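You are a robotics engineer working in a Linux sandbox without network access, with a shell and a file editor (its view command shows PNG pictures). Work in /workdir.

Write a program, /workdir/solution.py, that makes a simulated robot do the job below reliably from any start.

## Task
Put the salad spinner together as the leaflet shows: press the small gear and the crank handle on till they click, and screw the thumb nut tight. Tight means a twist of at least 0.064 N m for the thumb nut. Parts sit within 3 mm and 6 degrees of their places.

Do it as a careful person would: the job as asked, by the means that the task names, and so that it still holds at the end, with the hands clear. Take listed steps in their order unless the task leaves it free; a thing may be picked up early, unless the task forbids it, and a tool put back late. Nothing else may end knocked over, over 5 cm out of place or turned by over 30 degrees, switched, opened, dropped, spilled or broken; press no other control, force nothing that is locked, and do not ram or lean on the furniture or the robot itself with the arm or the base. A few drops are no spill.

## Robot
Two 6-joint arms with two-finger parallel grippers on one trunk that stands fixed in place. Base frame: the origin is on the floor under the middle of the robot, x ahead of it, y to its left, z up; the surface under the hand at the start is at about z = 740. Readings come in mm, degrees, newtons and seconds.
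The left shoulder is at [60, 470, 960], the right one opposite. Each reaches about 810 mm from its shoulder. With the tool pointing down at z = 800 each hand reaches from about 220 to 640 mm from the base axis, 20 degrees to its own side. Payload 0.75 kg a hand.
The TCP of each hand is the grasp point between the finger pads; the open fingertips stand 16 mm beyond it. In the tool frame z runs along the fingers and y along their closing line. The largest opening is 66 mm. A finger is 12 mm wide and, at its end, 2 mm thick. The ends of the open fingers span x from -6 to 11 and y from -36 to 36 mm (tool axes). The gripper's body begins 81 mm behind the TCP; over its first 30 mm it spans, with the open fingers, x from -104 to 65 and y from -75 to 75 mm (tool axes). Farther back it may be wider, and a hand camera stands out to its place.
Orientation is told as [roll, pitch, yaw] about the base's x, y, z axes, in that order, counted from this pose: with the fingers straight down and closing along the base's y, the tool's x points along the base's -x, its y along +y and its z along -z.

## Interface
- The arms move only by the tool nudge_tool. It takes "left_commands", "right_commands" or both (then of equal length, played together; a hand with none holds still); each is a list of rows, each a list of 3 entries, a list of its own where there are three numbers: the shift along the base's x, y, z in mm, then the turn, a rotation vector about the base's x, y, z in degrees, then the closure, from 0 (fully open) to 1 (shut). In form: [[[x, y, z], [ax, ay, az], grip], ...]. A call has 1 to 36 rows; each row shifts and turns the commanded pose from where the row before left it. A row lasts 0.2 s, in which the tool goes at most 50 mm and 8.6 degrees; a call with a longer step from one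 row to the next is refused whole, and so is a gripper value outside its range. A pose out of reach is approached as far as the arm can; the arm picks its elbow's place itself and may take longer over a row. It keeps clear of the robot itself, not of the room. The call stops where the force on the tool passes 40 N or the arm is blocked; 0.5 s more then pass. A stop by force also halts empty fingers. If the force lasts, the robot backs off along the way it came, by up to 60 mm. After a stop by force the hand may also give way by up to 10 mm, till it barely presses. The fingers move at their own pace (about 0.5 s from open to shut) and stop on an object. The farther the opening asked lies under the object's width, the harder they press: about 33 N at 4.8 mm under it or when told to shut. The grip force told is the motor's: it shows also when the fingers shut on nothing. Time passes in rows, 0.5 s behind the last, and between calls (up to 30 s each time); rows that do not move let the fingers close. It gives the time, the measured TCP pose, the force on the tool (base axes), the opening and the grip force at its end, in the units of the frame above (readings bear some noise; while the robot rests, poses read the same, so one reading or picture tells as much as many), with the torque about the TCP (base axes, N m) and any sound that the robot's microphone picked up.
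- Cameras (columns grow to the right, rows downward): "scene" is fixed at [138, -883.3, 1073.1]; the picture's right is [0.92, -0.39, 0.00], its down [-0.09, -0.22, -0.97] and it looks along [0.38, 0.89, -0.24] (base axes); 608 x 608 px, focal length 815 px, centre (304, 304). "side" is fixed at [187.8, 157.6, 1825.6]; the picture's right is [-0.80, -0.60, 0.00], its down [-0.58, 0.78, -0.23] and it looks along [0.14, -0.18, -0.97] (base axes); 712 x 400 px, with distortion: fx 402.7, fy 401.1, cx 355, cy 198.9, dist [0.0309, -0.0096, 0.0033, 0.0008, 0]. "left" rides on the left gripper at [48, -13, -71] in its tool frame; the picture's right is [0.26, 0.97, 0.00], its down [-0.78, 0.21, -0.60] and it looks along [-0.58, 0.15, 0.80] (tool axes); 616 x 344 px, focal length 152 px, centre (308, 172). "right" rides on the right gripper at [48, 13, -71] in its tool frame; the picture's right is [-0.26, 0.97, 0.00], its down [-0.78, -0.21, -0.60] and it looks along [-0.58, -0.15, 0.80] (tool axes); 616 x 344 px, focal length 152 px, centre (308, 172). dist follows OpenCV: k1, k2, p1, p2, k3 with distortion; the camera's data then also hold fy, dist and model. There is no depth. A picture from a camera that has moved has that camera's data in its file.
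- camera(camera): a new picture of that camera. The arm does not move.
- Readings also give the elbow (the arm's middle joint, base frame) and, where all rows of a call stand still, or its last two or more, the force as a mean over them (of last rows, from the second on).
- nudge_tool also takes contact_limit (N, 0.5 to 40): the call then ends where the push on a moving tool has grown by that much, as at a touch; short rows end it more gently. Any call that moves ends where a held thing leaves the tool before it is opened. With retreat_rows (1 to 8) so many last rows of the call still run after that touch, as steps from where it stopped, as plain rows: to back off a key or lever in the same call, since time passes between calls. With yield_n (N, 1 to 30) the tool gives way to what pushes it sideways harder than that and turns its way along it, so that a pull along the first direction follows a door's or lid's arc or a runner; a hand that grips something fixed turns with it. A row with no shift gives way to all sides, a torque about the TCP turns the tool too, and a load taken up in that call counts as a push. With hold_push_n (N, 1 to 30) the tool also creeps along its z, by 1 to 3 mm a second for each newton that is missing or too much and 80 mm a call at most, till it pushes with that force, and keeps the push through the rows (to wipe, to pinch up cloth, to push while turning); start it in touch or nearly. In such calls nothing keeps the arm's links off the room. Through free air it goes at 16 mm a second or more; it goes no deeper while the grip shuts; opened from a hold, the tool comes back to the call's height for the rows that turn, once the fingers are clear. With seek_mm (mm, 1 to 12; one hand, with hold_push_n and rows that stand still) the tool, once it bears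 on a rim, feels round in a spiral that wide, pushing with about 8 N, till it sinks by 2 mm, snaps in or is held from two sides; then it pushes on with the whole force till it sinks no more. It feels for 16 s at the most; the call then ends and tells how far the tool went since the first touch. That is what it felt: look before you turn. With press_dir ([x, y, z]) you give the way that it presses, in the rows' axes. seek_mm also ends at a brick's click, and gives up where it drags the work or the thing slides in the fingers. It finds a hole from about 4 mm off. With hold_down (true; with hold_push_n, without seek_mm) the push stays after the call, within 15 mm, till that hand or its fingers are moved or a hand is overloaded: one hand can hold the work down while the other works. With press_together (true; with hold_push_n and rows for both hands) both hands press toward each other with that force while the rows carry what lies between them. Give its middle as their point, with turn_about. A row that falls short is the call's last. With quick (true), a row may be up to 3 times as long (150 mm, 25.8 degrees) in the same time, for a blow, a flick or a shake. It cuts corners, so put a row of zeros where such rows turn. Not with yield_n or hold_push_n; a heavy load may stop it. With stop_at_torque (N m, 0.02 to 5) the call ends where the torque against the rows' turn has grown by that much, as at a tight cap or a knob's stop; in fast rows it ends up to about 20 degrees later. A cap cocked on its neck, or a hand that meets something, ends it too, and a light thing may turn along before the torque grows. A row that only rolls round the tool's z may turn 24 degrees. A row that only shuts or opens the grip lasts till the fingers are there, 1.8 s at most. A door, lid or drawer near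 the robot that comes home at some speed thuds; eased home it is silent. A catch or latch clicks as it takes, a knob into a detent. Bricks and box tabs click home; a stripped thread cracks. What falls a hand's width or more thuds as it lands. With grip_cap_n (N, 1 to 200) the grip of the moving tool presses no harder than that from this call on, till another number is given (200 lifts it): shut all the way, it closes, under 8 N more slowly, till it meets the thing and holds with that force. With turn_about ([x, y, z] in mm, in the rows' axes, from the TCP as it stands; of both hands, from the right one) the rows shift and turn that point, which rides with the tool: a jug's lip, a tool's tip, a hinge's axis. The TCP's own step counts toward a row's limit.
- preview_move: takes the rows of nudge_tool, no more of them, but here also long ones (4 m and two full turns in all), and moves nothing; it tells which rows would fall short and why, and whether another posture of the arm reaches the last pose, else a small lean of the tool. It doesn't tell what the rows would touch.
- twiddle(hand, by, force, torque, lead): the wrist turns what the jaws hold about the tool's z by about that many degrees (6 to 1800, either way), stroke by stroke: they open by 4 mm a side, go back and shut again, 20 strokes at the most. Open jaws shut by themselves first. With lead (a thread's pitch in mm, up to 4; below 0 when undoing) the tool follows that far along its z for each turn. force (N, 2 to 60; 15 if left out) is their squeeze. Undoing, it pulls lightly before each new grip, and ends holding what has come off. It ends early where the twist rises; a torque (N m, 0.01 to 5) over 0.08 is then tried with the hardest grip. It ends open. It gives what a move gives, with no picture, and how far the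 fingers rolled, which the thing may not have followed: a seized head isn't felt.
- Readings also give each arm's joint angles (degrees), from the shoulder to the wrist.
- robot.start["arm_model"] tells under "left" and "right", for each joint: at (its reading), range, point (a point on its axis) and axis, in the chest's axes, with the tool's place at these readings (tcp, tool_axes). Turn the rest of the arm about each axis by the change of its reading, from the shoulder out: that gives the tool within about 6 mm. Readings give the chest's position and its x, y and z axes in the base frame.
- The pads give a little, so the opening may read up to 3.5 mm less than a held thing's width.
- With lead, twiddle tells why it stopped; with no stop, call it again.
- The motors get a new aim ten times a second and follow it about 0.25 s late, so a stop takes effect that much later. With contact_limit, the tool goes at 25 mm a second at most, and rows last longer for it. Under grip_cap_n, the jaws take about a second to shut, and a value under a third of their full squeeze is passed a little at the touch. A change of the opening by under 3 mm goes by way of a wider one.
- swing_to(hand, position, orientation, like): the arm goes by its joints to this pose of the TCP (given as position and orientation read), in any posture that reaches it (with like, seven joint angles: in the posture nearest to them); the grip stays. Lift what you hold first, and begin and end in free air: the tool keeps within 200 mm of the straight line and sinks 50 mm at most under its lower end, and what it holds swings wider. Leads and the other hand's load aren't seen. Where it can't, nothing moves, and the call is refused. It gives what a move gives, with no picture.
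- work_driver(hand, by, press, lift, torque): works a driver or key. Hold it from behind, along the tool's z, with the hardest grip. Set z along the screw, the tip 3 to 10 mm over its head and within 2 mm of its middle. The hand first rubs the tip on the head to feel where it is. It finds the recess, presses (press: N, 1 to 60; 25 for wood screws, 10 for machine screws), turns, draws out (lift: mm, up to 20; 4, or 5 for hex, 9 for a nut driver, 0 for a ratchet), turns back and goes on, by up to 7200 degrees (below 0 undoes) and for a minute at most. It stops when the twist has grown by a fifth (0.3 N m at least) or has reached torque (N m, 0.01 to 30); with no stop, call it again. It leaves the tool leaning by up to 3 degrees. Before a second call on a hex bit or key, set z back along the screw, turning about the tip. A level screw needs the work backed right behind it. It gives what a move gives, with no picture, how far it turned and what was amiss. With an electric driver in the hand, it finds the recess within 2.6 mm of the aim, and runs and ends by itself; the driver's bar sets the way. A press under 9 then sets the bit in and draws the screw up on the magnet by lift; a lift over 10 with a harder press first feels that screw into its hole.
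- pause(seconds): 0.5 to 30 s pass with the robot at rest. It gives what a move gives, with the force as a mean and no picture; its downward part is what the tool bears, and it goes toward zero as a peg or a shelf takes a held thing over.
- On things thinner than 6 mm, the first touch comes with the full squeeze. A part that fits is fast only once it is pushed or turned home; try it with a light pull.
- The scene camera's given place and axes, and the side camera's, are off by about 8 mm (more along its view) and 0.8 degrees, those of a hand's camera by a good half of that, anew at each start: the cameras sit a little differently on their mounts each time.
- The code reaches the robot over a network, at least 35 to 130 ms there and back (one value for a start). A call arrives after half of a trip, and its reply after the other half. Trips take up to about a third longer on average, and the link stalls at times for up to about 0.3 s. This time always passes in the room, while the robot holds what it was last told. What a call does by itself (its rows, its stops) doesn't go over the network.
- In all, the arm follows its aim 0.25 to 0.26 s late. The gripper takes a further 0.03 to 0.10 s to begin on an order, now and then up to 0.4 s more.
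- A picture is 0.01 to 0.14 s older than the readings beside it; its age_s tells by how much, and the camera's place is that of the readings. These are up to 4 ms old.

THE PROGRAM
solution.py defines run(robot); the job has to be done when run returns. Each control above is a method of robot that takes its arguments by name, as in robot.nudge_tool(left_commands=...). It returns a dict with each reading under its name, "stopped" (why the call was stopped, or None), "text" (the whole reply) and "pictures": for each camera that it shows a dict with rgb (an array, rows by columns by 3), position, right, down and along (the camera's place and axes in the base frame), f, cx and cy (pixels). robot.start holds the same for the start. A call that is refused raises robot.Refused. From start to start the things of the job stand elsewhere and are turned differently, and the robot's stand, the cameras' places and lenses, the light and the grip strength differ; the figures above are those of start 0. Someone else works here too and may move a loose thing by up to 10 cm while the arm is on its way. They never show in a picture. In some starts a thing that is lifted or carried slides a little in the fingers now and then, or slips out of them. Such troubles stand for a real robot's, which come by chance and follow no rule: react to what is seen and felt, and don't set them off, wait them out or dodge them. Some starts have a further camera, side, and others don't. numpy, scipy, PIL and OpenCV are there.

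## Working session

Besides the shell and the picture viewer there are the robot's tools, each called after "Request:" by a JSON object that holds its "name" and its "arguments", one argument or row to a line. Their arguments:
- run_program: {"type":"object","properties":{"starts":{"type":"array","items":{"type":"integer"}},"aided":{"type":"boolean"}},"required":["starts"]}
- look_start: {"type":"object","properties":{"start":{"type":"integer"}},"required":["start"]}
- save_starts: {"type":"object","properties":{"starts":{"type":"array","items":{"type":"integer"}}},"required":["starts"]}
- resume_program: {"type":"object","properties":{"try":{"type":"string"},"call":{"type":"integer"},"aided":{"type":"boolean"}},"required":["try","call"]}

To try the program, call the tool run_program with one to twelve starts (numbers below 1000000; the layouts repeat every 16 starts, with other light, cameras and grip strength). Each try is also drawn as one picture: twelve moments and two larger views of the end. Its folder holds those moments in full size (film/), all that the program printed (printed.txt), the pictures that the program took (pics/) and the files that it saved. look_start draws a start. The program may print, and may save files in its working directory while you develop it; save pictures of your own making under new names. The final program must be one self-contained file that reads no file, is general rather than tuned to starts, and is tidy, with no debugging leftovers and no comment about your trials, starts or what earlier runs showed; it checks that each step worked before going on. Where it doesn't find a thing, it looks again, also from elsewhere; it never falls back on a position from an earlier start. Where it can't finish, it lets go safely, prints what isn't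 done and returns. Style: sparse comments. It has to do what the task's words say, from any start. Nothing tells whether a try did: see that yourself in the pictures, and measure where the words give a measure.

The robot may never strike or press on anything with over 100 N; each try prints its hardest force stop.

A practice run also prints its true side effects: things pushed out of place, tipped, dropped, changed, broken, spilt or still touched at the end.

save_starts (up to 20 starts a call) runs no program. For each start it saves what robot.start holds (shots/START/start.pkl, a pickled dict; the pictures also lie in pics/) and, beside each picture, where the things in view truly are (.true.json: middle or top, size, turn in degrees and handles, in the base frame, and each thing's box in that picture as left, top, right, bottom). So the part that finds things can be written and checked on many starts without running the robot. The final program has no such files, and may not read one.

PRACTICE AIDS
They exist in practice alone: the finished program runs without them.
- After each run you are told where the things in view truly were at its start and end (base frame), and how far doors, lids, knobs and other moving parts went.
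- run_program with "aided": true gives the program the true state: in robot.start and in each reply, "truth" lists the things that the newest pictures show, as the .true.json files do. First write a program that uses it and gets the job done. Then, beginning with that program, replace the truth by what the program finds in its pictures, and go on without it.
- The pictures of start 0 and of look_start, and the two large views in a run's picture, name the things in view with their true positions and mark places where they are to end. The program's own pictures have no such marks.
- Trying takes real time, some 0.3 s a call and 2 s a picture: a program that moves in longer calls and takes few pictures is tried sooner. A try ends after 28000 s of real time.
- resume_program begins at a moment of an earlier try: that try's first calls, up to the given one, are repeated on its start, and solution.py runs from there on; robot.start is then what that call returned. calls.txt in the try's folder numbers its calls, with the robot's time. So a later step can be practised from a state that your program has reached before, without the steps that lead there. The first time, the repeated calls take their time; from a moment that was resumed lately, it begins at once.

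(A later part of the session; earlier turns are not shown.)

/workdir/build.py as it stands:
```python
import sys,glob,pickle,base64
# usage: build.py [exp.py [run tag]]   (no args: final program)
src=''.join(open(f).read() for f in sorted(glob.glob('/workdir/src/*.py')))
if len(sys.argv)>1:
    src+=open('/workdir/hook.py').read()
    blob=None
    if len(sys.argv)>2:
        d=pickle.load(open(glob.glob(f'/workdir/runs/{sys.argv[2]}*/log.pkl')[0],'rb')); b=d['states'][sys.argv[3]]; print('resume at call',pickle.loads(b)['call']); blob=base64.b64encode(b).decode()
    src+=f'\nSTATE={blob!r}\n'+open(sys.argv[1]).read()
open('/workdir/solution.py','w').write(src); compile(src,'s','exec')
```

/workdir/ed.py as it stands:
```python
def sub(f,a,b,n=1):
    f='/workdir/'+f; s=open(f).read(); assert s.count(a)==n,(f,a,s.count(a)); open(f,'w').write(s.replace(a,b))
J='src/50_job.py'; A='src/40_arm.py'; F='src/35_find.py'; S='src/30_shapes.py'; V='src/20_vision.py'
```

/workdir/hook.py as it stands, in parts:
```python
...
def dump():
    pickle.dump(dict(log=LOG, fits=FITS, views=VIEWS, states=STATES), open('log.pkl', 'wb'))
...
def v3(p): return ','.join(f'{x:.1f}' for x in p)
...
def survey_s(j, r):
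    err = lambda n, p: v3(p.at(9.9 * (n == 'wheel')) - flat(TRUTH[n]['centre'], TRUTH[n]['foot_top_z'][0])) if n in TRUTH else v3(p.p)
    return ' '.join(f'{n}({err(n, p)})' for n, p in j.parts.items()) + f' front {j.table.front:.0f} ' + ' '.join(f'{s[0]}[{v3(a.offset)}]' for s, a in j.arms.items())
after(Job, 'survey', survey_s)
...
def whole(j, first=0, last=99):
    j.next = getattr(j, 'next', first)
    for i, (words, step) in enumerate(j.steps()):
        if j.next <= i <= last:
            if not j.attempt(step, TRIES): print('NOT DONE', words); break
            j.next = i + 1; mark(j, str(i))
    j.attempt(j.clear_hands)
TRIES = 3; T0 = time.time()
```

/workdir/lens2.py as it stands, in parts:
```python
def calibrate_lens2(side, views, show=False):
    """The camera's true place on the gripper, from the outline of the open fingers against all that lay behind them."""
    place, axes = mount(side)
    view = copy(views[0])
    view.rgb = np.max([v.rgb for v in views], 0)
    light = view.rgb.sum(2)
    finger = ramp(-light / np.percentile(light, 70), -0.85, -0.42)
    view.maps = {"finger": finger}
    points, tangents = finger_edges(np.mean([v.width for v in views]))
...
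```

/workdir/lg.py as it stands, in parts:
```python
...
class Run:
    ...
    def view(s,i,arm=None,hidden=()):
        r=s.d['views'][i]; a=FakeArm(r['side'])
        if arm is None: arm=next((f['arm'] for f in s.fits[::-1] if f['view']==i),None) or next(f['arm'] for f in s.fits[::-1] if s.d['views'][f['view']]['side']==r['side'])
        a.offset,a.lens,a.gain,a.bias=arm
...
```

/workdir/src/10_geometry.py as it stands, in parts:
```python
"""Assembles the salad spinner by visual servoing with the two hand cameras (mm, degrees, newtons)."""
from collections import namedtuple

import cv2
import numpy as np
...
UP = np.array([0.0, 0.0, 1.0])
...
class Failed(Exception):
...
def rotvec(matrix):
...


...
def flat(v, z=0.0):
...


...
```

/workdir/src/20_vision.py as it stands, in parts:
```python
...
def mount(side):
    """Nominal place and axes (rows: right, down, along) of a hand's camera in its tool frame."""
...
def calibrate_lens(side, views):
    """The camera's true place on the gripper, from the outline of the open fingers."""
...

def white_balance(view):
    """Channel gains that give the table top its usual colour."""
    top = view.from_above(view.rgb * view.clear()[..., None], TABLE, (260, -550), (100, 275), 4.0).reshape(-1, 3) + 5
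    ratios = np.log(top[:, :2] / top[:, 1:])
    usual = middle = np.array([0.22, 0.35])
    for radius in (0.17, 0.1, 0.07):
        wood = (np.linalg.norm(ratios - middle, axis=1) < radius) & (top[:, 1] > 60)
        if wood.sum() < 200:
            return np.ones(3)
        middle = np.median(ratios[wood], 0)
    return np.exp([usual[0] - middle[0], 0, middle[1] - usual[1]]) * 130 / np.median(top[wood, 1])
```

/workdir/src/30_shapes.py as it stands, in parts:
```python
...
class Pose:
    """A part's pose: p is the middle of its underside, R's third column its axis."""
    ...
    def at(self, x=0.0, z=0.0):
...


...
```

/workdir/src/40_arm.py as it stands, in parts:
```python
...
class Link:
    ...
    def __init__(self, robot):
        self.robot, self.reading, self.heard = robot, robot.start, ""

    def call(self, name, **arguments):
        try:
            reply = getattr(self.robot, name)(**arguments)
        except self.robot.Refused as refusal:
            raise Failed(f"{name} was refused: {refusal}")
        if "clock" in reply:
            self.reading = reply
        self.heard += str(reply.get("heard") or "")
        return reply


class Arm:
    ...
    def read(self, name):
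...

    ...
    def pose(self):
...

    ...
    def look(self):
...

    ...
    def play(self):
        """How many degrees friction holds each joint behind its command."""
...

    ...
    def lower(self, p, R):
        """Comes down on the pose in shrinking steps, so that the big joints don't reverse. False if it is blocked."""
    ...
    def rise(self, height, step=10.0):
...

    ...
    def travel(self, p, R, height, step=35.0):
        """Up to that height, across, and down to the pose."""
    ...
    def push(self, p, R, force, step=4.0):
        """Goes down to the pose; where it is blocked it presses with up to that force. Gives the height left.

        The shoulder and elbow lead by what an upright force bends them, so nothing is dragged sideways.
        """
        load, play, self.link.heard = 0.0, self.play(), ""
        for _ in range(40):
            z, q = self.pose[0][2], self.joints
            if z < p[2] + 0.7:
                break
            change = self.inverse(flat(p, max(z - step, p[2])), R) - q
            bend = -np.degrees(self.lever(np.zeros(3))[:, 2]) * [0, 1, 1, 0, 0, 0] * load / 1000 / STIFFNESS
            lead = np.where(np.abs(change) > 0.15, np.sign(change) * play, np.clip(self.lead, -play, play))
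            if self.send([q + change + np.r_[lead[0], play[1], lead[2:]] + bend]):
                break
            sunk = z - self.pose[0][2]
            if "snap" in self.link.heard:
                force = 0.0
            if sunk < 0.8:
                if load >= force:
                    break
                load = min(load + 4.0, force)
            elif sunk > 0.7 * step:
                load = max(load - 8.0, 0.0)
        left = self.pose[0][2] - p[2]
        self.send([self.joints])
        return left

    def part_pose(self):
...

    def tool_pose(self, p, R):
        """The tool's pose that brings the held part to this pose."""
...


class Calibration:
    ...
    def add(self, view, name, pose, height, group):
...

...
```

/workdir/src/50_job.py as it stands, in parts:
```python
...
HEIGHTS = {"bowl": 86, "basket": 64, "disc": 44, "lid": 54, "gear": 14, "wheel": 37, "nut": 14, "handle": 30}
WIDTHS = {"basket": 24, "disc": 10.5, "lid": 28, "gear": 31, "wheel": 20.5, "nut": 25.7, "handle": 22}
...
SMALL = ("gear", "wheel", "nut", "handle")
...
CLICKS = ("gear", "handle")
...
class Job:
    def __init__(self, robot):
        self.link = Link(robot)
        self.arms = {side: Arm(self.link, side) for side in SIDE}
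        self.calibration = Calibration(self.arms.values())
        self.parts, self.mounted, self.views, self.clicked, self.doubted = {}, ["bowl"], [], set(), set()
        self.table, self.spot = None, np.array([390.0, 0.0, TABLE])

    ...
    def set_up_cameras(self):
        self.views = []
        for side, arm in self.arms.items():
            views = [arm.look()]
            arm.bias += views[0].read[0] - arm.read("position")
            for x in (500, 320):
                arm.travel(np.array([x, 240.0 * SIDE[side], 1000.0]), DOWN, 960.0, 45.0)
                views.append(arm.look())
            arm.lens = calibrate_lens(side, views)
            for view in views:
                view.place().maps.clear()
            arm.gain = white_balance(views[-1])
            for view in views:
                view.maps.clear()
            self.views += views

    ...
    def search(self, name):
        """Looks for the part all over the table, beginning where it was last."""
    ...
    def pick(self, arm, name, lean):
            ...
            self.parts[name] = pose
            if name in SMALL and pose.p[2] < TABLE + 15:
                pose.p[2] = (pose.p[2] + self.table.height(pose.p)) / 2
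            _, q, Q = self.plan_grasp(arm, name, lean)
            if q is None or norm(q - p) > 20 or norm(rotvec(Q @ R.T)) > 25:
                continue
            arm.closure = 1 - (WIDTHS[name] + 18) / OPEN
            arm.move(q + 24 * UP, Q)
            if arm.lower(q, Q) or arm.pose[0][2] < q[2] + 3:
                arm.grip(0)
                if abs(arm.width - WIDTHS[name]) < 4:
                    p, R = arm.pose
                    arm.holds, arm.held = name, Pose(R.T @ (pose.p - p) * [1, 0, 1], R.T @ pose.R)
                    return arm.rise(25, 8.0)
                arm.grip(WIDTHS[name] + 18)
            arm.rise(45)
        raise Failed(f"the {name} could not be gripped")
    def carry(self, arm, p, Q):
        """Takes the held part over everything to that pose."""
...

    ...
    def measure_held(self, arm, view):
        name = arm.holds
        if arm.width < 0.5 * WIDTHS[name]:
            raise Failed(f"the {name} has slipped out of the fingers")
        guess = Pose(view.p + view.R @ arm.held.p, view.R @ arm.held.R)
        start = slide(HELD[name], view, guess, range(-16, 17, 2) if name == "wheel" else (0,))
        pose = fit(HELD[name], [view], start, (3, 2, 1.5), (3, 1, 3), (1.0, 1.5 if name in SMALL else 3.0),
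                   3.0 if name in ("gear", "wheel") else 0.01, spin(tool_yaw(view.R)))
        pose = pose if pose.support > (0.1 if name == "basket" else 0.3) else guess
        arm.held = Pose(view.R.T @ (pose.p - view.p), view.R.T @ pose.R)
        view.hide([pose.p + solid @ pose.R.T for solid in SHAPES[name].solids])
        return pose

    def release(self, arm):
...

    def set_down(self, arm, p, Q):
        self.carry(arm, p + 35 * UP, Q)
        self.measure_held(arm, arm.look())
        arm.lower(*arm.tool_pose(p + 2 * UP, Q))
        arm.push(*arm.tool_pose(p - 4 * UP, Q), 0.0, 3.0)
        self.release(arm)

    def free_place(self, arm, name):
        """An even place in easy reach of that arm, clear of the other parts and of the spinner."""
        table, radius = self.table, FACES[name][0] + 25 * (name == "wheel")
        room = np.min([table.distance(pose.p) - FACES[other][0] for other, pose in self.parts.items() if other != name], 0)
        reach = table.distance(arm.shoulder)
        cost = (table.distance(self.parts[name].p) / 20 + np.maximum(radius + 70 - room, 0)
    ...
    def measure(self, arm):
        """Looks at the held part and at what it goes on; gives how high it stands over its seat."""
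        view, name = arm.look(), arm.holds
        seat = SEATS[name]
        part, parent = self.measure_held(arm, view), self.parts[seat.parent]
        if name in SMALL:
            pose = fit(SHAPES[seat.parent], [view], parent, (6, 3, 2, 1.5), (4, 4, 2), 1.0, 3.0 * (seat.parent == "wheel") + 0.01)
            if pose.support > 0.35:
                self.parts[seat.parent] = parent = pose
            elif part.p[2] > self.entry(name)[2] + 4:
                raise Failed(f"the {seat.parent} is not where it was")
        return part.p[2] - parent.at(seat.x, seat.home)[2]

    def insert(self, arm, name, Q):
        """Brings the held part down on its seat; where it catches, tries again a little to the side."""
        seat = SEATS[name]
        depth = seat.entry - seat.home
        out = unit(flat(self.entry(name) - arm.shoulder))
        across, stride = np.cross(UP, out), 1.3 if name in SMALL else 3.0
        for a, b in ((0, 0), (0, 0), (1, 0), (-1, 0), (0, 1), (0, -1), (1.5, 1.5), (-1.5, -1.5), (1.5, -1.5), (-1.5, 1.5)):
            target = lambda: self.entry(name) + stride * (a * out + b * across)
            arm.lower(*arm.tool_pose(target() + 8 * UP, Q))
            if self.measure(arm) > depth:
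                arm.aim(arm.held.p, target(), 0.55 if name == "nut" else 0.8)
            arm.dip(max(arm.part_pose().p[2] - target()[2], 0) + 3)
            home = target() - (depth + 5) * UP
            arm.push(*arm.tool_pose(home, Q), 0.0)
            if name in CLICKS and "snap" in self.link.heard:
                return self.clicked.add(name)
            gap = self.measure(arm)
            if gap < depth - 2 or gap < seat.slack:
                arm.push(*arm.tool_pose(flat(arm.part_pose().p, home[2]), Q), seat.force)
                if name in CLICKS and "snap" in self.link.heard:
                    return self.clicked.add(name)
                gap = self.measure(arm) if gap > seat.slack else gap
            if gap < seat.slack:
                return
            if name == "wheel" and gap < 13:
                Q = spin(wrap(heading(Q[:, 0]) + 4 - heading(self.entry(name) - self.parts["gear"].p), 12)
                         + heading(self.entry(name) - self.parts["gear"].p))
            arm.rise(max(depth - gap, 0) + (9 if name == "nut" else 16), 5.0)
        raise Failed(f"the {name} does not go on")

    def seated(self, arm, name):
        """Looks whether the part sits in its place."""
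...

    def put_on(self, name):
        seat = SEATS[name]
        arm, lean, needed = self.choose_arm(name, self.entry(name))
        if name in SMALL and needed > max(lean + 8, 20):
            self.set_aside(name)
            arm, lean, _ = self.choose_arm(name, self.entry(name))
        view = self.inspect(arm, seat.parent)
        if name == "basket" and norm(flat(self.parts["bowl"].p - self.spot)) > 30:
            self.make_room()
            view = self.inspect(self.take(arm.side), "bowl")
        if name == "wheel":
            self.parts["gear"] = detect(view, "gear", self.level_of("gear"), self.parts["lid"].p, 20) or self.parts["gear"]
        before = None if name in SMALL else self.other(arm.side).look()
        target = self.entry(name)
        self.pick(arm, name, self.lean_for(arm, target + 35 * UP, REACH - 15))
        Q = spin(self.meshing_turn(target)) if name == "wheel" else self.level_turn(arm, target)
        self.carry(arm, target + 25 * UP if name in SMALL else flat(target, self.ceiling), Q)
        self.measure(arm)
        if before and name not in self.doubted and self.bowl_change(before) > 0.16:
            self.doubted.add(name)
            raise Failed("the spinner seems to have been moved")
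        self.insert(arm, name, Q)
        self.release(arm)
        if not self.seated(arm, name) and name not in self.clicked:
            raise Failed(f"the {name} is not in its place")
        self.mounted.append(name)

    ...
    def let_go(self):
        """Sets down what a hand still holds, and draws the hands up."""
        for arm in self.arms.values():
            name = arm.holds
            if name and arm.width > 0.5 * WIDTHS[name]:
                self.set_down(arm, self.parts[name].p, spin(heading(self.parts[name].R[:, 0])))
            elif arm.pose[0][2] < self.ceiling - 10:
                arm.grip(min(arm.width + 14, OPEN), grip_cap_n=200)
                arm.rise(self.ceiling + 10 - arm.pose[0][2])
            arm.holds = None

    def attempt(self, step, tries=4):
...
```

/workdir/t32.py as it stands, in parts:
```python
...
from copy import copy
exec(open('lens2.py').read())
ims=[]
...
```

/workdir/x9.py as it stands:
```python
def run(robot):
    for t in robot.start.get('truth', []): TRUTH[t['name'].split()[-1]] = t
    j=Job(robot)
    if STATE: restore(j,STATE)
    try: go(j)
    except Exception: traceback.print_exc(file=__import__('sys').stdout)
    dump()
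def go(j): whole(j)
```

```bash
cd /workdir && cat > e4.py <<'E'
from ed import *
s=open(V).read(); a=s.index('def calibrate_lens'); b=s.index('def white_balance')
new=open('lens2.py').read().replace('calibrate_lens2(side, views, show=False)','calibrate_lens(side, views)')
new=''.join(l for l in new.splitlines(True) if 'if show' not in l)
open(V,'w').write(s[:a]+new+'\n\n'+s[b:])
sub('src/10_geometry.py','from collections import namedtuple\n','from collections import namedtuple\nfrom copy import copy\n')
sub(A,'load, play, self.link.heard = 0.0, self.play(), ""','load, play = 0.0, self.play()')
sub(A,'''            if "snap" in self.link.heard:
                force = 0.0''','''            if self.link.snapped:
                force = 0.0''')
sub(A,'''        self.robot, self.reading, self.heard = robot, robot.start, ""''','''        self.robot, self.reading, self.snapped = robot, robot.start, False''')
sub(A,'''        self.heard += str(reply.get("heard") or "")''','''        self.snapped |= "snap" in str(reply.get("heard"))''')
sub(J,'''            if arm.lower(q, Q) or arm.pose[0][2] < q[2] + 3:''','''            if arm.lower(q, Q) or arm.pose[0][2] < q[2] + (3 if name in ("gear", "nut") else 5):''')
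sub(J,'''        pose = pose if pose.support > (0.1 if name == "basket" else 0.3) else guess
        arm.held = Pose(view.R.T @ (pose.p - view.p), view.R.T @ pose.R)
''','''        pose = pose if pose.support > (0.1 if name == "basket" else 0.33) else guess
        arm.held = Pose(view.R.T @ (pose.p - view.p), view.R.T @ pose.R, pose.support)
''')
sub(J,'''        return part.p[2] - parent.at(seat.x, seat.home)[2]
''','''        gap = part.p[2] - parent.at(seat.x, seat.home)[2]
        if not part.support and (name in SMALL or gap > seat.entry - seat.home) or gap < -6:
            raise Failed(f"the {name} sits askew in the fingers")
        return gap
''')
sub(J,'''        depth = seat.entry - seat.home
        out =''','''        depth, self.link.snapped = seat.entry - seat.home, False
        out =''')
sub(J,'''            if name in CLICKS and "snap" in self.link.heard:
                return self.clicked.add(name)
            gap = self.measure(arm)
            if gap < depth - 2 or gap < seat.slack:
                arm.push(*arm.tool_pose(flat(arm.part_pose().p, home[2]), Q), seat.force)
                if name in CLICKS and "snap" in self.link.heard:
                    return self.clicked.add(name)
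                gap = self.measure(arm) if gap > seat.slack else gap
            if gap < seat.slack:
                return
''','''            if name in CLICKS and self.link.snapped:
                return
            gap = self.measure(arm)
            if gap < depth - 2 or gap < seat.slack:
                arm.push(*arm.tool_pose(flat(arm.part_pose().p, home[2]), Q), seat.force)
                if name in CLICKS and self.link.snapped:
                    return
                gap = self.measure(arm) if gap > seat.slack else gap
            if gap < seat.slack:
                return
''')
sub(J,'''        self.release(arm)
        if not self.seated(arm, name) and name not in self.clicked:
            raise Failed(f"the {name} is not in its place")
        self.mounted.append(name)
''','''        self.release(arm)
        if name in CLICKS and not self.link.snapped:
            self.press_home(arm, name)
        if not self.seated(arm, name) and not (name in CLICKS and self.link.snapped):
            raise Failed(f"the {name} is not in its place")
        self.mounted.append(name)
''')
sub(J,'''    def put_on(self, name):''','''    def press_home(self, arm, name):
        """Presses on the part's top with the shut fingers."""
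        if self.seated(arm, name):
            R, top = arm.pose[1], self.parts[name].at(0, HEIGHTS[name])
            p = top - R @ [3.8, 0, 15.65]
            arm.closure = 1.0
            arm.travel(p + 25 * UP, R, 0.0, 15.0)
            arm.lower(p + 4 * UP, R)
            arm.push(p - 8 * UP, R, 28.0, 3.0)
            arm.rise(35)

    def put_on(self, name):''')
sub(J,'''self.parts, self.mounted, self.views, self.clicked, self.doubted = {}, ["bowl"], [], set(), set()''','''self.parts, self.mounted, self.views, self.doubted = {}, ["bowl"], [], set()''')
sub(J,'''        self.carry(arm, p + 35 * UP, Q)
        self.measure_held(arm, arm.look())''','''        self.link.snapped = False
        self.carry(arm, p + 35 * UP, Q)
        self.measure_held(arm, arm.look())''')
sub(J,'''            if name and arm.width > 0.5 * WIDTHS[name]:
                self.set_down(''','''            if name and arm.width > 0.5 * WIDTHS[name]:
                arm.rise(max(self.ceiling - arm.part_pose().p[2], 0), 8.0)
                self.set_down(''')
sub('hook.py',"""' '.join(f'{s[0]}[{v3(a.offset)}]' for s, a in j.arms.items())""","""'\\n    ' + ' '.join(f'{s[0]}[{v3(a.offset)}] lens {v3(a.lens[0] - mount(s)[0])} {v3(rotvec(a.lens[1].T @ mount(s)[1]))}' for s, a in j.arms.items())""")
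sub('hook.py',"j.attempt(step, TRIES)","j.attempt(step)")
sub('hook.py',"    dump()\n","    dump()\n    print('\\n' * 1500)\n") if 0 else None
E
python3 e4.py && python3 build.py x9.py && cat > sm.py <<'E'
import sys,glob,re
# short summary of runs: sm.py 031
for d in sorted(glob.glob(f'/workdir/runs/{sys.argv[1]}*/')):
    print('#####',d); L=open(d+'printed.txt').read().splitlines(); dips=0
    for l in L:
        if ' dip:' in l: dips+=1
        if l.startswith('=='): print(l.split(' pics')[0],'dips',dips,end=' | '); dips=0
        if re.search('Trouble|BLOCKED|search|NOT DONE|Traceback|Error|heard: (?!snap)|stopped(?!.*torque)|False',l): print('\n',l[:170])
    print()
E
```

```text
(no output)
```

Request:
{"name": "run_program", "arguments": {
  "starts": [28,17,19,22],
  "aided": true
}}

```text
start 28: the program ran to its end; ended at 474 s after 384 calls; force stops 0; side effects: none; picture: runs/031_start28/film.png
truly, at the start (base frame, mm): spinner bowl middle [576.0, -24.0, 783.0], turned 75.0 degrees; spinner basket middle [411.0, 311.0, 776.0], turned -84.0 degrees; drive disc middle [575.0, 223.0, 766.0], turned -84.0 degrees; spinner lid middle [572.0, -279.0, 772.0], turned 64.0 degrees; crank wheel middle [395.0, -375.0, 762.0], turned -90.0 degrees; small gear middle [349.0, 4.0, 747.0], turned -31.0 degrees; thumb nut middle [298.0, -390.0, 747.0], turned 70.0 degrees; crank handle middle [297.0, -229.0, 755.0], turned -166.0 degrees; grey parts tray middle [491.0, 269.0, 746.0], turned -84.0 degrees; black parts tray middle [490.0, -305.0, 746.0], turned -90.0 degrees
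truly, at the end (base frame, mm): spinner bowl middle [378.0, -7.0, 783.0], turned 65.0 degrees; spinner basket middle [378.0, -8.0, 781.0], turned -129.0 degrees; drive disc middle [378.0, -7.0, 829.0], turned -128.0 degrees; spinner lid middle [379.0, -8.0, 847.0], turned -146.0 degrees; crank wheel middle [329.0, -40.0, 859.0], turned -153.0 degrees; small gear middle [378.0, -7.0, 848.0], turned -47.0 degrees; thumb nut middle [337.0, -36.0, 870.0], turned 85.0 degrees; crank handle middle [295.0, -58.0, 878.0], turned -152.0 degrees; black parts tray middle [490.0, -305.0, 746.0], turned -90.0 degrees; grey parts tray middle [491.0, 269.0, 746.0], turned -84.0 degrees; green napkin middle [497.0, -636.0, 758.0]
-90 T-0.04 w26.3 T(339,-41 z863 y104 t0) T(366,1 z819 y-123 t0)
 333 roll: 3 tcp 337.7,-39.5,881.2 q6 -88 T0.03 w26.3 T(338,-41 z863 y102 t0) T(368,0 z820 y-125 t0)
 334 roll: 3 tcp 337.0,-38.7,881.4 q6 -85 T0.09 w26.3 T(338,-40 z863 y99 t0) T(369,0 z820 y-128 t0)
 335 roll: 3 tcp 334.2,-37.9,881.5 q6 -82 T0.09 w26.3 T(335,-39 z863 y97 t0) T(368,-1 z820 y-131 t0)
 336 roll: 3 tcp 333.2,-36.7,881.5 q6 -79 T0.15 w26.3 T(334,-38 z863 y94 t0) T(369,-1 z819 y-133 t0)
 337 roll: 3 tcp 332.5,-35.9,881.3 q6 -76 T0.1 w26.3 T(333,-37 z863 y91 t0) T(370,-2 z820 y-137 t0)
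 338 roll: 3 tcp 333.3,-36.4,881.6 q6 -73 T0.08 w26.3 T(334,-38 z864 y88 t0) T(373,-5 z820 y-140 t0)
 339 roll: 3 tcp 334.1,-37.0,881.8 q6 -70 T0.12 w26.3 T(335,-39 z864 y85 t0) T(375,-8 z820 y-143 t0)
 340 roll: 3 tcp 334.8,-37.5,881.9 q6 -67 T0.1 w26.3 T(335,-39 z864 y82 t0) T(377,-10 z820 y-146 t0)
   [345] stopped in row 2 (right hand): the torque grew by the amount asked; the commanded pose is now the measured one
 345 roll: 300 tcp 338.0,-37.5,884.3 q6 -145 T-0.1 w26.1 T(339,-39 z863 y94 t0) T(378,-6 z820 y-140 t0)
 346 roll: 3 tcp 337.8,-37.8,884.3 q6 -144 T0.06 w26.0 T(339,-39 z863 y93 t0) T(378,-7 z820 y-141 t0)
 347 roll: 3 tcp 336.4,-38.2,884.1 q6 -141 T0.08 w26.0 T(337,-39 z863 y90 t0) T(378,-9 z820 y-144 t0)
 348 roll: 3 tcp 336.3,-37.0,884.2 q6 -138 T0.16 w26.0 T(337,-38 z863 y88 t0) T(379,-9 z820 y-145 t0)
 349 roll: 3 tcp 335.5,-37.0,884.2 q6 -135 T0.15 w26.0 T(337,-38 z863 y85 t0) T(378,-10 z820 y-146 t0)
 353 inspect: wheel (335.5,-37.4,837.9 y-154 t0.1 s0.70/148) T(328,-43 z841 y-154 t0)
== 8 at call 353 clock 440.7 pics 59 cpu 39 wall 840
 355 inspect: wheel (335.1,-37.6,838.1 y-154 t0.2 s0.67/141) T(328,-43 z841 y-154 t0)
 364 pick: handle (295.4,-228.8,740.2 y0 t0.0 s0.90/44) r lean0 q6 -1 str342 w22.2 held 2.2,-0.0,27.5 T(297,-228 z765 y-166 t0)
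 367 measure: gap 33.1 off -1.5,-0.3 held 2.7,0.3,26.7 s0.81 w22.2 (290.4,-58.8,893.0 y15 t0.6) T(293,-59 z894 y-151 t0) F-1 on (335.4,-37.5,838.3 y-154 t0.4 s0.79/50)
 370 measure: gap 24.8 off 0.3,-0.5 held 2.9,0.5,26.3 s1.00 w22.2 (292.1,-59.4,884.4 y15 t0.4) T(294,-60 z885 y-151 t0) F2 on (335.4,-37.9,838.1 y-154 t0.7 s0.77/57)
 373 dip: (291.7,-58.7,874.4 y15 t0.5) T(294,-59 z875 y-151 t0) F5
   [375] heard: snap
 377 push: 0.0 (292.0,-58.2,860.4 y15 t0.3) T(294,-59 z861 y-152 t1) F6
 382 seated: True (293.4,-57.1,861.1 y-0 t0.1 s0.72/34) rel 1.5,1.8,1.6 T(295,-58 z863 y-152 t0)
== 9 at call 382 clock 470.2 pics 64 cpu 42 wall 894

start 17: the program ran to its end; ended at 583 s after 450 calls; force stops 1, the hardest at 40 N; side effects: none; picture: runs/031_start17/film.png
truly, at the start (base frame, mm): spinner bowl middle [465.0, 35.0, 783.0], turned -90.0 degrees; spinner basket middle [353.0, 382.0, 776.0], turned -89.0 degrees; drive disc middle [508.0, 280.0, 766.0], turned -89.0 degrees; spinner lid middle [502.0, -210.0, 771.0], turned -90.0 degrees; crank wheel middle [321.0, -307.0, 762.0], turned 27.0 degrees; small gear middle [314.0, -216.0, 751.0], turned -148.0 degrees; thumb nut middle [330.0, -70.0, 747.0], turned -135.0 degrees; crank handle middle [391.0, -416.0, 755.0], turned -20.0 degrees; black parts tray middle [440.0, -255.0, 746.0], turned -90.0 degrees; grey parts tray middle [429.0, 334.0, 746.0], turned -89.0 degrees
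truly, at the end (base frame, mm): spinner bowl middle [361.0, -13.0, 783.0], turned -92.0 degrees; spinner basket middle [360.0, -14.0, 781.0], turned -129.0 degrees; drive disc middle [361.0, -14.0, 829.0], turned -126.0 degrees; spinner lid middle [361.0, -15.0, 847.0], turned -154.0 degrees; crank wheel middle [307.0, -41.0, 859.0], turned -159.0 degrees; small gear middle [361.0, -14.0, 848.0], turned 1.0 degrees; thumb nut middle [316.0, -37.0, 870.0], turned -163.0 degrees; crank handle middle [272.0, -55.0, 878.0], turned 41.0 degrees; grey parts tray middle [429.0, 334.0, 746.0], turned -89.0 degrees; black parts tray middle [442.0, -252.0, 746.0], turned -90.0 degrees; green napkin middle [448.0, -586.0, 758.0]
371 inspect: wheel (317.3,-42.9,840.2 y-141 t0.1 s0.76/187) T(305,-45 z841 y-140 t0)
   [377] stopped in row 3 (right hand): the torque grew by the amount asked; the commanded pose is now the measured one
 377 roll: 297 tcp 319.4,-45.6,883.6 q6 -135 T-0.13 w25.9 T(318,-40 z863 y-147 t0) T(360,-11 z820 y-145 t0)
 378 roll: 3 tcp 317.1,-44.4,883.7 q6 -133 T0.04 w25.8 T(316,-39 z863 y-149 t0) T(358,-11 z820 y-147 t0)
 379 roll: 3 tcp 316.9,-43.9,883.7 q6 -130 T0.04 w25.8 T(316,-38 z863 y-152 t0) T(360,-13 z820 y-150 t0)
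 380 roll: 3 tcp 316.0,-43.2,883.8 q6 -128 T0.1 w25.8 T(315,-38 z863 y-154 t0) T(359,-14 z820 y-152 t0)
 381 roll: 3 tcp 315.8,-43.0,883.8 q6 -125 T0.12 w25.8 T(314,-38 z863 y-157 t0) T(359,-14 z820 y-152 t0)
 382 roll: 3 tcp 315.6,-42.9,883.8 q6 -122 T0.08 w25.8 T(314,-38 z863 y-160 t0) T(359,-14 z820 y-152 t0)
 383 roll: 3 tcp 315.7,-42.9,883.8 q6 -119 T0.14 w25.8 T(314,-38 z863 y-163 t0) T(360,-16 z820 y-153 t0)
 388 inspect: wheel (319.8,-42.2,839.8 y-159 t0.1 s0.73/180) T(306,-41 z841 y-159 t0)
== 8 at call 388 clock 507.9 pics 65 cpu 47 wall 957
 390 inspect: wheel (319.6,-42.3,840.7 y-159 t0.3 s0.72/187) T(306,-41 z841 y-159 t0)
 399 pick: handle (389.8,-420.5,740.7 y-0 t0.1 s0.91/49) r lean0 q6 4 str339 w22.2 held 5.4,-0.0,29.0 T(391,-415 z765 y-20 t0)
Trouble: the handle sits askew in the fingers.
   [412] stopped in row 1 (right hand): the force on the tool passed its limit at 40 N (the readings are from after the stop); the commanded pose is now the measured one
 412 lower: BLOCKED 2.1,-3.7,-0.0
 414 push: 0.0 (389.8,-419.6,742.4 y-0 t0.1) T(390,-414 z744 y-12 t11) F-4
 416 set_down: 389.8,-420.5,740.7
 419 inspect: wheel (319.6,-42.2,841.0 y-159 t0.2 s0.74/204) T(306,-41 z841 y-159 t0)
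 428 pick: handle (389.3,-418.1,740.5 y0 t0.1 s0.96/54) r lean0 q6 3 str338 w22.0 held 1.3,0.0,27.1 T(394,-412 z765 y-12 t1)
 431 measure: gap 35.3 off -1.8,0.1 held 0.4,0.0,28.8 s0.56 w22.0 (272.9,-59.9,897.6 y53 t1.1) T(268,-55 z898 y42 t1) F-2 on (319.7,-42.4,840.7 y-159 t0.6 s0.73/51)
 434 measure: gap 26.6 off -1.8,0.1 held 1.4,0.3,25.5 s0.73 w22.0 (272.3,-59.9,888.5 y54 t0.6) T(268,-55 z885 y42 t0) F1 on (319.4,-42.6,840.4 y-159 t1.0 s0.88/66)
 438 dip: (274.4,-59.5,877.5 y54 t0.8) T(270,-54 z874 y42 t1) F4
   [440] heard: snap
 443 push: 0.0 (274.7,-60.5,864.5 y53 t0.2) T(271,-55 z861 y41 t2) F4
 448 seated: False (275.2,-59.9,865.9 y-0 t0.1 s0.73/38) rel 0.9,0.0,4.4 T(272,-55 z863 y41 t0)
== 9 at call 448 clock 579.1 pics 74 cpu 50 wall 1078

start 19: the program ran to its end; ended at 498 s after 398 calls; force stops 0; side effects: none; picture: runs/031_start19/film.png
truly, at the start (base frame, mm): spinner bowl middle [445.0, 73.0, 783.0], turned -105.0 degrees; spinner basket middle [426.0, 444.0, 776.0], turned -98.0 degrees; drive disc middle [562.0, 318.0, 766.0], turned -98.0 degrees; spinner lid middle [552.0, -160.0, 771.0], turned -90.0 degrees; crank wheel middle [377.0, -290.0, 762.0], turned 84.0 degrees; small gear middle [423.0, -117.0, 751.0], turned 126.0 degrees; thumb nut middle [516.0, -333.0, 751.0], turned -117.0 degrees; crank handle middle [560.0, -287.0, 759.0], turned 79.0 degrees; black parts tray middle [490.0, -205.0, 746.0], turned -90.0 degrees; green napkin middle [497.0, -536.0, 758.0]
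truly, at the end (base frame, mm): spinner bowl middle [416.0, 35.0, 783.0], turned -104.0 degrees; spinner basket middle [416.0, 35.0, 781.0], turned -147.0 degrees; drive disc middle [415.0, 35.0, 829.0], turned -133.0 degrees; spinner lid middle [415.0, 34.0, 847.0], turned -138.0 degrees; crank wheel middle [370.0, -6.0, 859.0], turned -136.0 degrees; small gear middle [415.0, 35.0, 848.0], turned -153.0 degrees; thumb nut middle [377.0, 0.0, 870.0], turned -153.0 degrees; crank handle middle [342.0, -33.0, 878.0], turned 116.0 degrees; grey parts tray middle [493.0, 384.0, 746.0], turned -98.0 degrees; black parts tray middle [492.0, -202.0, 746.0], turned -91.0 degrees; green napkin middle [497.0, -536.0, 758.0]
49 T0.0 w25.9 T(380,-4 z866 y163 t1) T(414,35 z819 y-131 t0)
 318 roll: 300 tcp 386.3,-6.2,886.7 q6 150 T0.04 w25.9 T(382,-5 z865 y-137 t0) T(415,34 z820 y-130 t0)
 323 roll: 300 tcp 386.9,-9.3,883.9 q6 150 T-0.02 w26.1 T(383,-5 z866 y-78 t1) T(416,33 z819 y-130 t1)
   [328] stopped in row 4 (right hand): the torque grew by the amount asked; the commanded pose is now the measured one
 328 roll: 300 tcp 386.0,-7.6,885.1 q6 -87 T-0.04 w26.1 T(381,-2 z863 y-141 t0) T(414,37 z820 y-130 t0)
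 329 roll: 3 tcp 386.0,-7.4,885.1 q6 -85 T0.09 w26.1 T(381,-2 z863 y-142 t0) T(415,36 z820 y-132 t0)
 330 roll: 3 tcp 384.8,-7.6,885.2 q6 -82 T0.03 w26.1 T(380,-2 z863 y-146 t0) T(416,34 z820 y-135 t0)
 331 roll: 3 tcp 385.0,-6.9,884.9 q6 -79 T0.14 w26.1 T(380,-2 z863 y-148 t0) T(416,34 z820 y-135 t0)
 332 roll: 3 tcp 382.1,-5.6,885.8 q6 -76 T0.1 w26.1 T(378,0 z864 y-151 t0) T(415,34 z820 y-138 t0)
 333 roll: 3 tcp 381.6,-4.9,885.3 q6 -73 T0.13 w26.1 T(377,0 z863 y-154 t0) T(416,34 z820 y-139 t0)
 338 inspect: wheel (381.5,-5.0,839.1 y-137 t0.2 s0.78/160) T(371,-6 z841 y-136 t0)
== 8 at call 338 clock 431.5 pics 59 cpu 42 wall 842
 340 inspect: wheel (380.9,-5.3,840.6 y-137 t0.2 s0.75/168) T(371,-6 z841 y-136 t0)
 349 pick: handle (560.6,-291.8,744.9 y-0 t0.2 s1.00/51) r lean0 q6 0 str538 w22.3 held 4.0,-0.0,28.4 T(562,-285 z768 y79 t0)
 352 measure: gap 42.3 off -1.0,-0.4 held 4.4,0.3,25.2 s0.95 w22.3 (344.3,-38.8,904.6 y37 t1.6) T(342,-33 z902 y116 t1) F-1 on (380.7,-5.4,841.0 y-137 t0.7 s0.70/54)
Trouble: the wheel is not where it was.
 366 push: 0.0 (563.0,-290.7,747.8 y0 t0.4) T(564,-284 z744 y79 t0) F-1
 368 set_down: 560.6,-291.8,744.9
 371 inspect: wheel (381.0,-5.4,840.8 y-137 t0.0 s0.74/165) T(371,-6 z841 y-136 t0)
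 380 pick: handle (563.5,-290.7,745.3 y-0 t0.1 s1.00/47) r lean0 q6 0 str541 w22.2 held 2.4,-0.0,28.5 T(568,-283 z768 y79 t1)
 383 measure: gap 40.3 off -1.6,-0.8 held 2.7,0.5,25.6 s0.94 w22.2 (344.1,-39.4,903.3 y37 t1.9) T(342,-33 z899 y116 t1) F-2 on (380.8,-5.5,841.1 y-137 t0.3 s0.63/43)
 387 measure: gap 22.6 off 0.8,0.6 held 2.5,0.5,26.3 s0.89 w22.2 (345.9,-38.5,885.2 y37 t0.9) T(344,-32 z882 y116 t2) F-2 on (380.3,-5.9,841.2 y-137 t0.7 s0.49/30)
 388 dip: (343.3,-39.8,876.4 y37 t1.8) T(342,-34 z873 y116 t3) F4
   [389] heard: snap
 391 push: 0.0 (343.8,-40.1,863.8 y37 t0.4) T(342,-34 z861 y116 t2) F8
 396 seated: True (345.0,-38.4,863.7 y-0 t0.1 s0.89/42) rel -0.2,0.6,1.1 T(342,-33 z863 y116 t0)
== 9 at call 396 clock 495.3 pics 69 cpu 45 wall 956

start 22: the program ran to its end; ended at 480 s after 379 calls; force stops 0; side effects: none; picture: runs/031_start22/film.png
truly, at the start (base frame, mm): spinner bowl middle [438.0, 41.0, 783.0], turned -95.0 degrees; spinner basket middle [481.0, 384.0, 776.0], turned -93.0 degrees; drive disc middle [628.0, 271.0, 766.0], turned -93.0 degrees; spinner lid middle [612.0, -194.0, 772.0], turned -179.0 degrees; crank wheel middle [548.0, -439.0, 759.0], turned 70.0 degrees; small gear middle [413.0, -134.0, 751.0], turned 110.0 degrees; thumb nut middle [471.0, -276.0, 751.0], turned 93.0 degrees; crank handle middle [489.0, -140.0, 759.0], turned 122.0 degrees; black parts tray middle [544.0, -255.0, 746.0], turned -90.0 degrees; grey parts tray middle [553.0, 330.0, 746.0], turned -93.0 degrees
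truly, at the end (base frame, mm): spinner bowl middle [440.0, 15.0, 783.0], turned -96.0 degrees; spinner basket middle [440.0, 14.0, 781.0], turned -130.0 degrees; drive disc middle [440.0, 15.0, 829.0], turned -128.0 degrees; spinner lid middle [441.0, 15.0, 847.0], turned -131.0 degrees; crank wheel middle [401.0, -30.0, 859.0], turned -135.0 degrees; small gear middle [440.0, 15.0, 848.0], turned 104.0 degrees; thumb nut middle [407.0, -23.0, 870.0], turned 104.0 degrees; crank handle middle [374.0, -57.0, 878.0], turned 126.0 degrees; black parts tray middle [545.0, -251.0, 746.0], turned -91.0 degrees; grey parts tray middle [553.0, 330.0, 746.0], turned -93.0 degrees; green napkin middle [548.0, -586.0, 758.0]
28 z871 y118 t0) F-1
 296 seated: True (414.1,-28.8,871.3 y0 t0.0 s1.00/50) rel -0.1,0.1,-0.3 T(412,-28 z871 y118 t0)
== 7 at call 296 clock 343.0 pics 58 cpu 39 wall 603
 299 inspect: wheel (415.1,-27.6,840.8 y-116 t0.1 s0.64/142) T(409,-37 z841 y-116 t0)
 305 roll: 300 tcp 413.3,-28.1,880.0 q6 149 T0.04 w26.5 T(411,-28 z870 y180 t0) T(436,17 z820 y-119 t0)
 310 roll: 300 tcp 411.9,-27.8,881.4 q6 150 T0.05 w25.9 T(409,-28 z869 y-119 t0) T(436,15 z819 y-121 t0)
 315 roll: 300 tcp 412.9,-27.4,885.3 q6 149 T-0.02 w26.2 T(410,-30 z868 y-57 t0) T(435,14 z819 y-119 t0)
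 320 roll: 299 tcp 413.0,-26.7,886.6 q6 149 T0.02 w26.1 T(410,-29 z869 y5 t1) T(436,14 z819 y-121 t1)
 325 roll: 300 tcp 413.1,-27.5,882.8 q6 150 T0.0 w25.9 T(410,-31 z867 y66 t1) T(436,13 z819 y-120 t1)
 330 roll: 300 tcp 415.0,-28.3,886.5 q6 149 T0.0 w26.5 T(412,-32 z865 y127 t1) T(437,12 z819 y-120 t1)
 335 roll: 300 tcp 414.6,-27.5,885.6 q6 149 T0.02 w26.2 T(412,-29 z865 y-172 t1) T(440,12 z819 y-124 t1)
   [340] stopped in row 6 (right hand): the torque grew by the amount asked; the commanded pose is now the measured one
 340 roll: 300 tcp 412.9,-26.0,881.8 q6 -72 T-0.16 w26.1 T(409,-25 z863 y111 t0) T(438,17 z820 y-126 t0)
 341 roll: 3 tcp 413.0,-27.1,881.7 q6 -71 T0.17 w26.0 T(409,-25 z863 y109 t0) T(439,15 z820 y-127 t0)
 342 roll: 3 tcp 412.3,-26.5,881.8 q6 -67 T0.09 w26.0 T(408,-25 z863 y106 t0) T(441,14 z820 y-130 t0)
 343 roll: 3 tcp 411.3,-25.7,881.5 q6 -65 T0.16 w26.0 T(407,-24 z863 y104 t0) T(441,14 z820 y-132 t0)
 348 inspect: wheel (409.6,-23.4,840.1 y-135 t0.1 s0.72/149) T(400,-31 z841 y-135 t0)
== 8 at call 348 clock 447.8 pics 60 cpu 41 wall 818
 350 inspect: wheel (409.6,-23.6,840.9 y-135 t0.2 s0.69/154) T(400,-31 z841 y-135 t0)
 359 pick: handle (491.6,-136.2,744.9 y-0 t0.1 s1.00/50) r lean0 q6 -10 str550 w22.1 held 2.5,0.0,27.3 T(491,-135 z770 y122 t0)
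 362 measure: gap 42.7 off -1.5,1.7 held 2.7,0.4,26.2 s0.91 w22.1 (373.6,-56.3,905.3 y5 t0.2) T(372,-56 z903 y126 t0) F1 on (409.4,-24.0,841.2 y-135 t0.5 s0.73/52)
 365 measure: gap 24.2 off 1.5,-0.1 held 2.9,0.4,25.8 s0.79 w22.1 (375.7,-58.7,886.4 y4 t0.1) T(374,-58 z883 y126 t0) F3 on (409.3,-25.3,840.8 y-137 t0.6 s0.40/21)
 368 dip: (373.2,-60.1,875.6 y5 t1.0) T(372,-59 z872 y126 t1) F2
   [370] heard: snap
 372 push: 0.0 (374.7,-58.5,864.3 y5 t0.0) T(373,-58 z861 y126 t2) F2
 377 seated: True (375.5,-57.6,864.9 y-0 t0.1 s0.77/37) rel 1.2,0.8,2.6 T(374,-57 z863 y126 t0)
== 9 at call 377 clock 476.7 pics 65 cpu 43 wall 873
```

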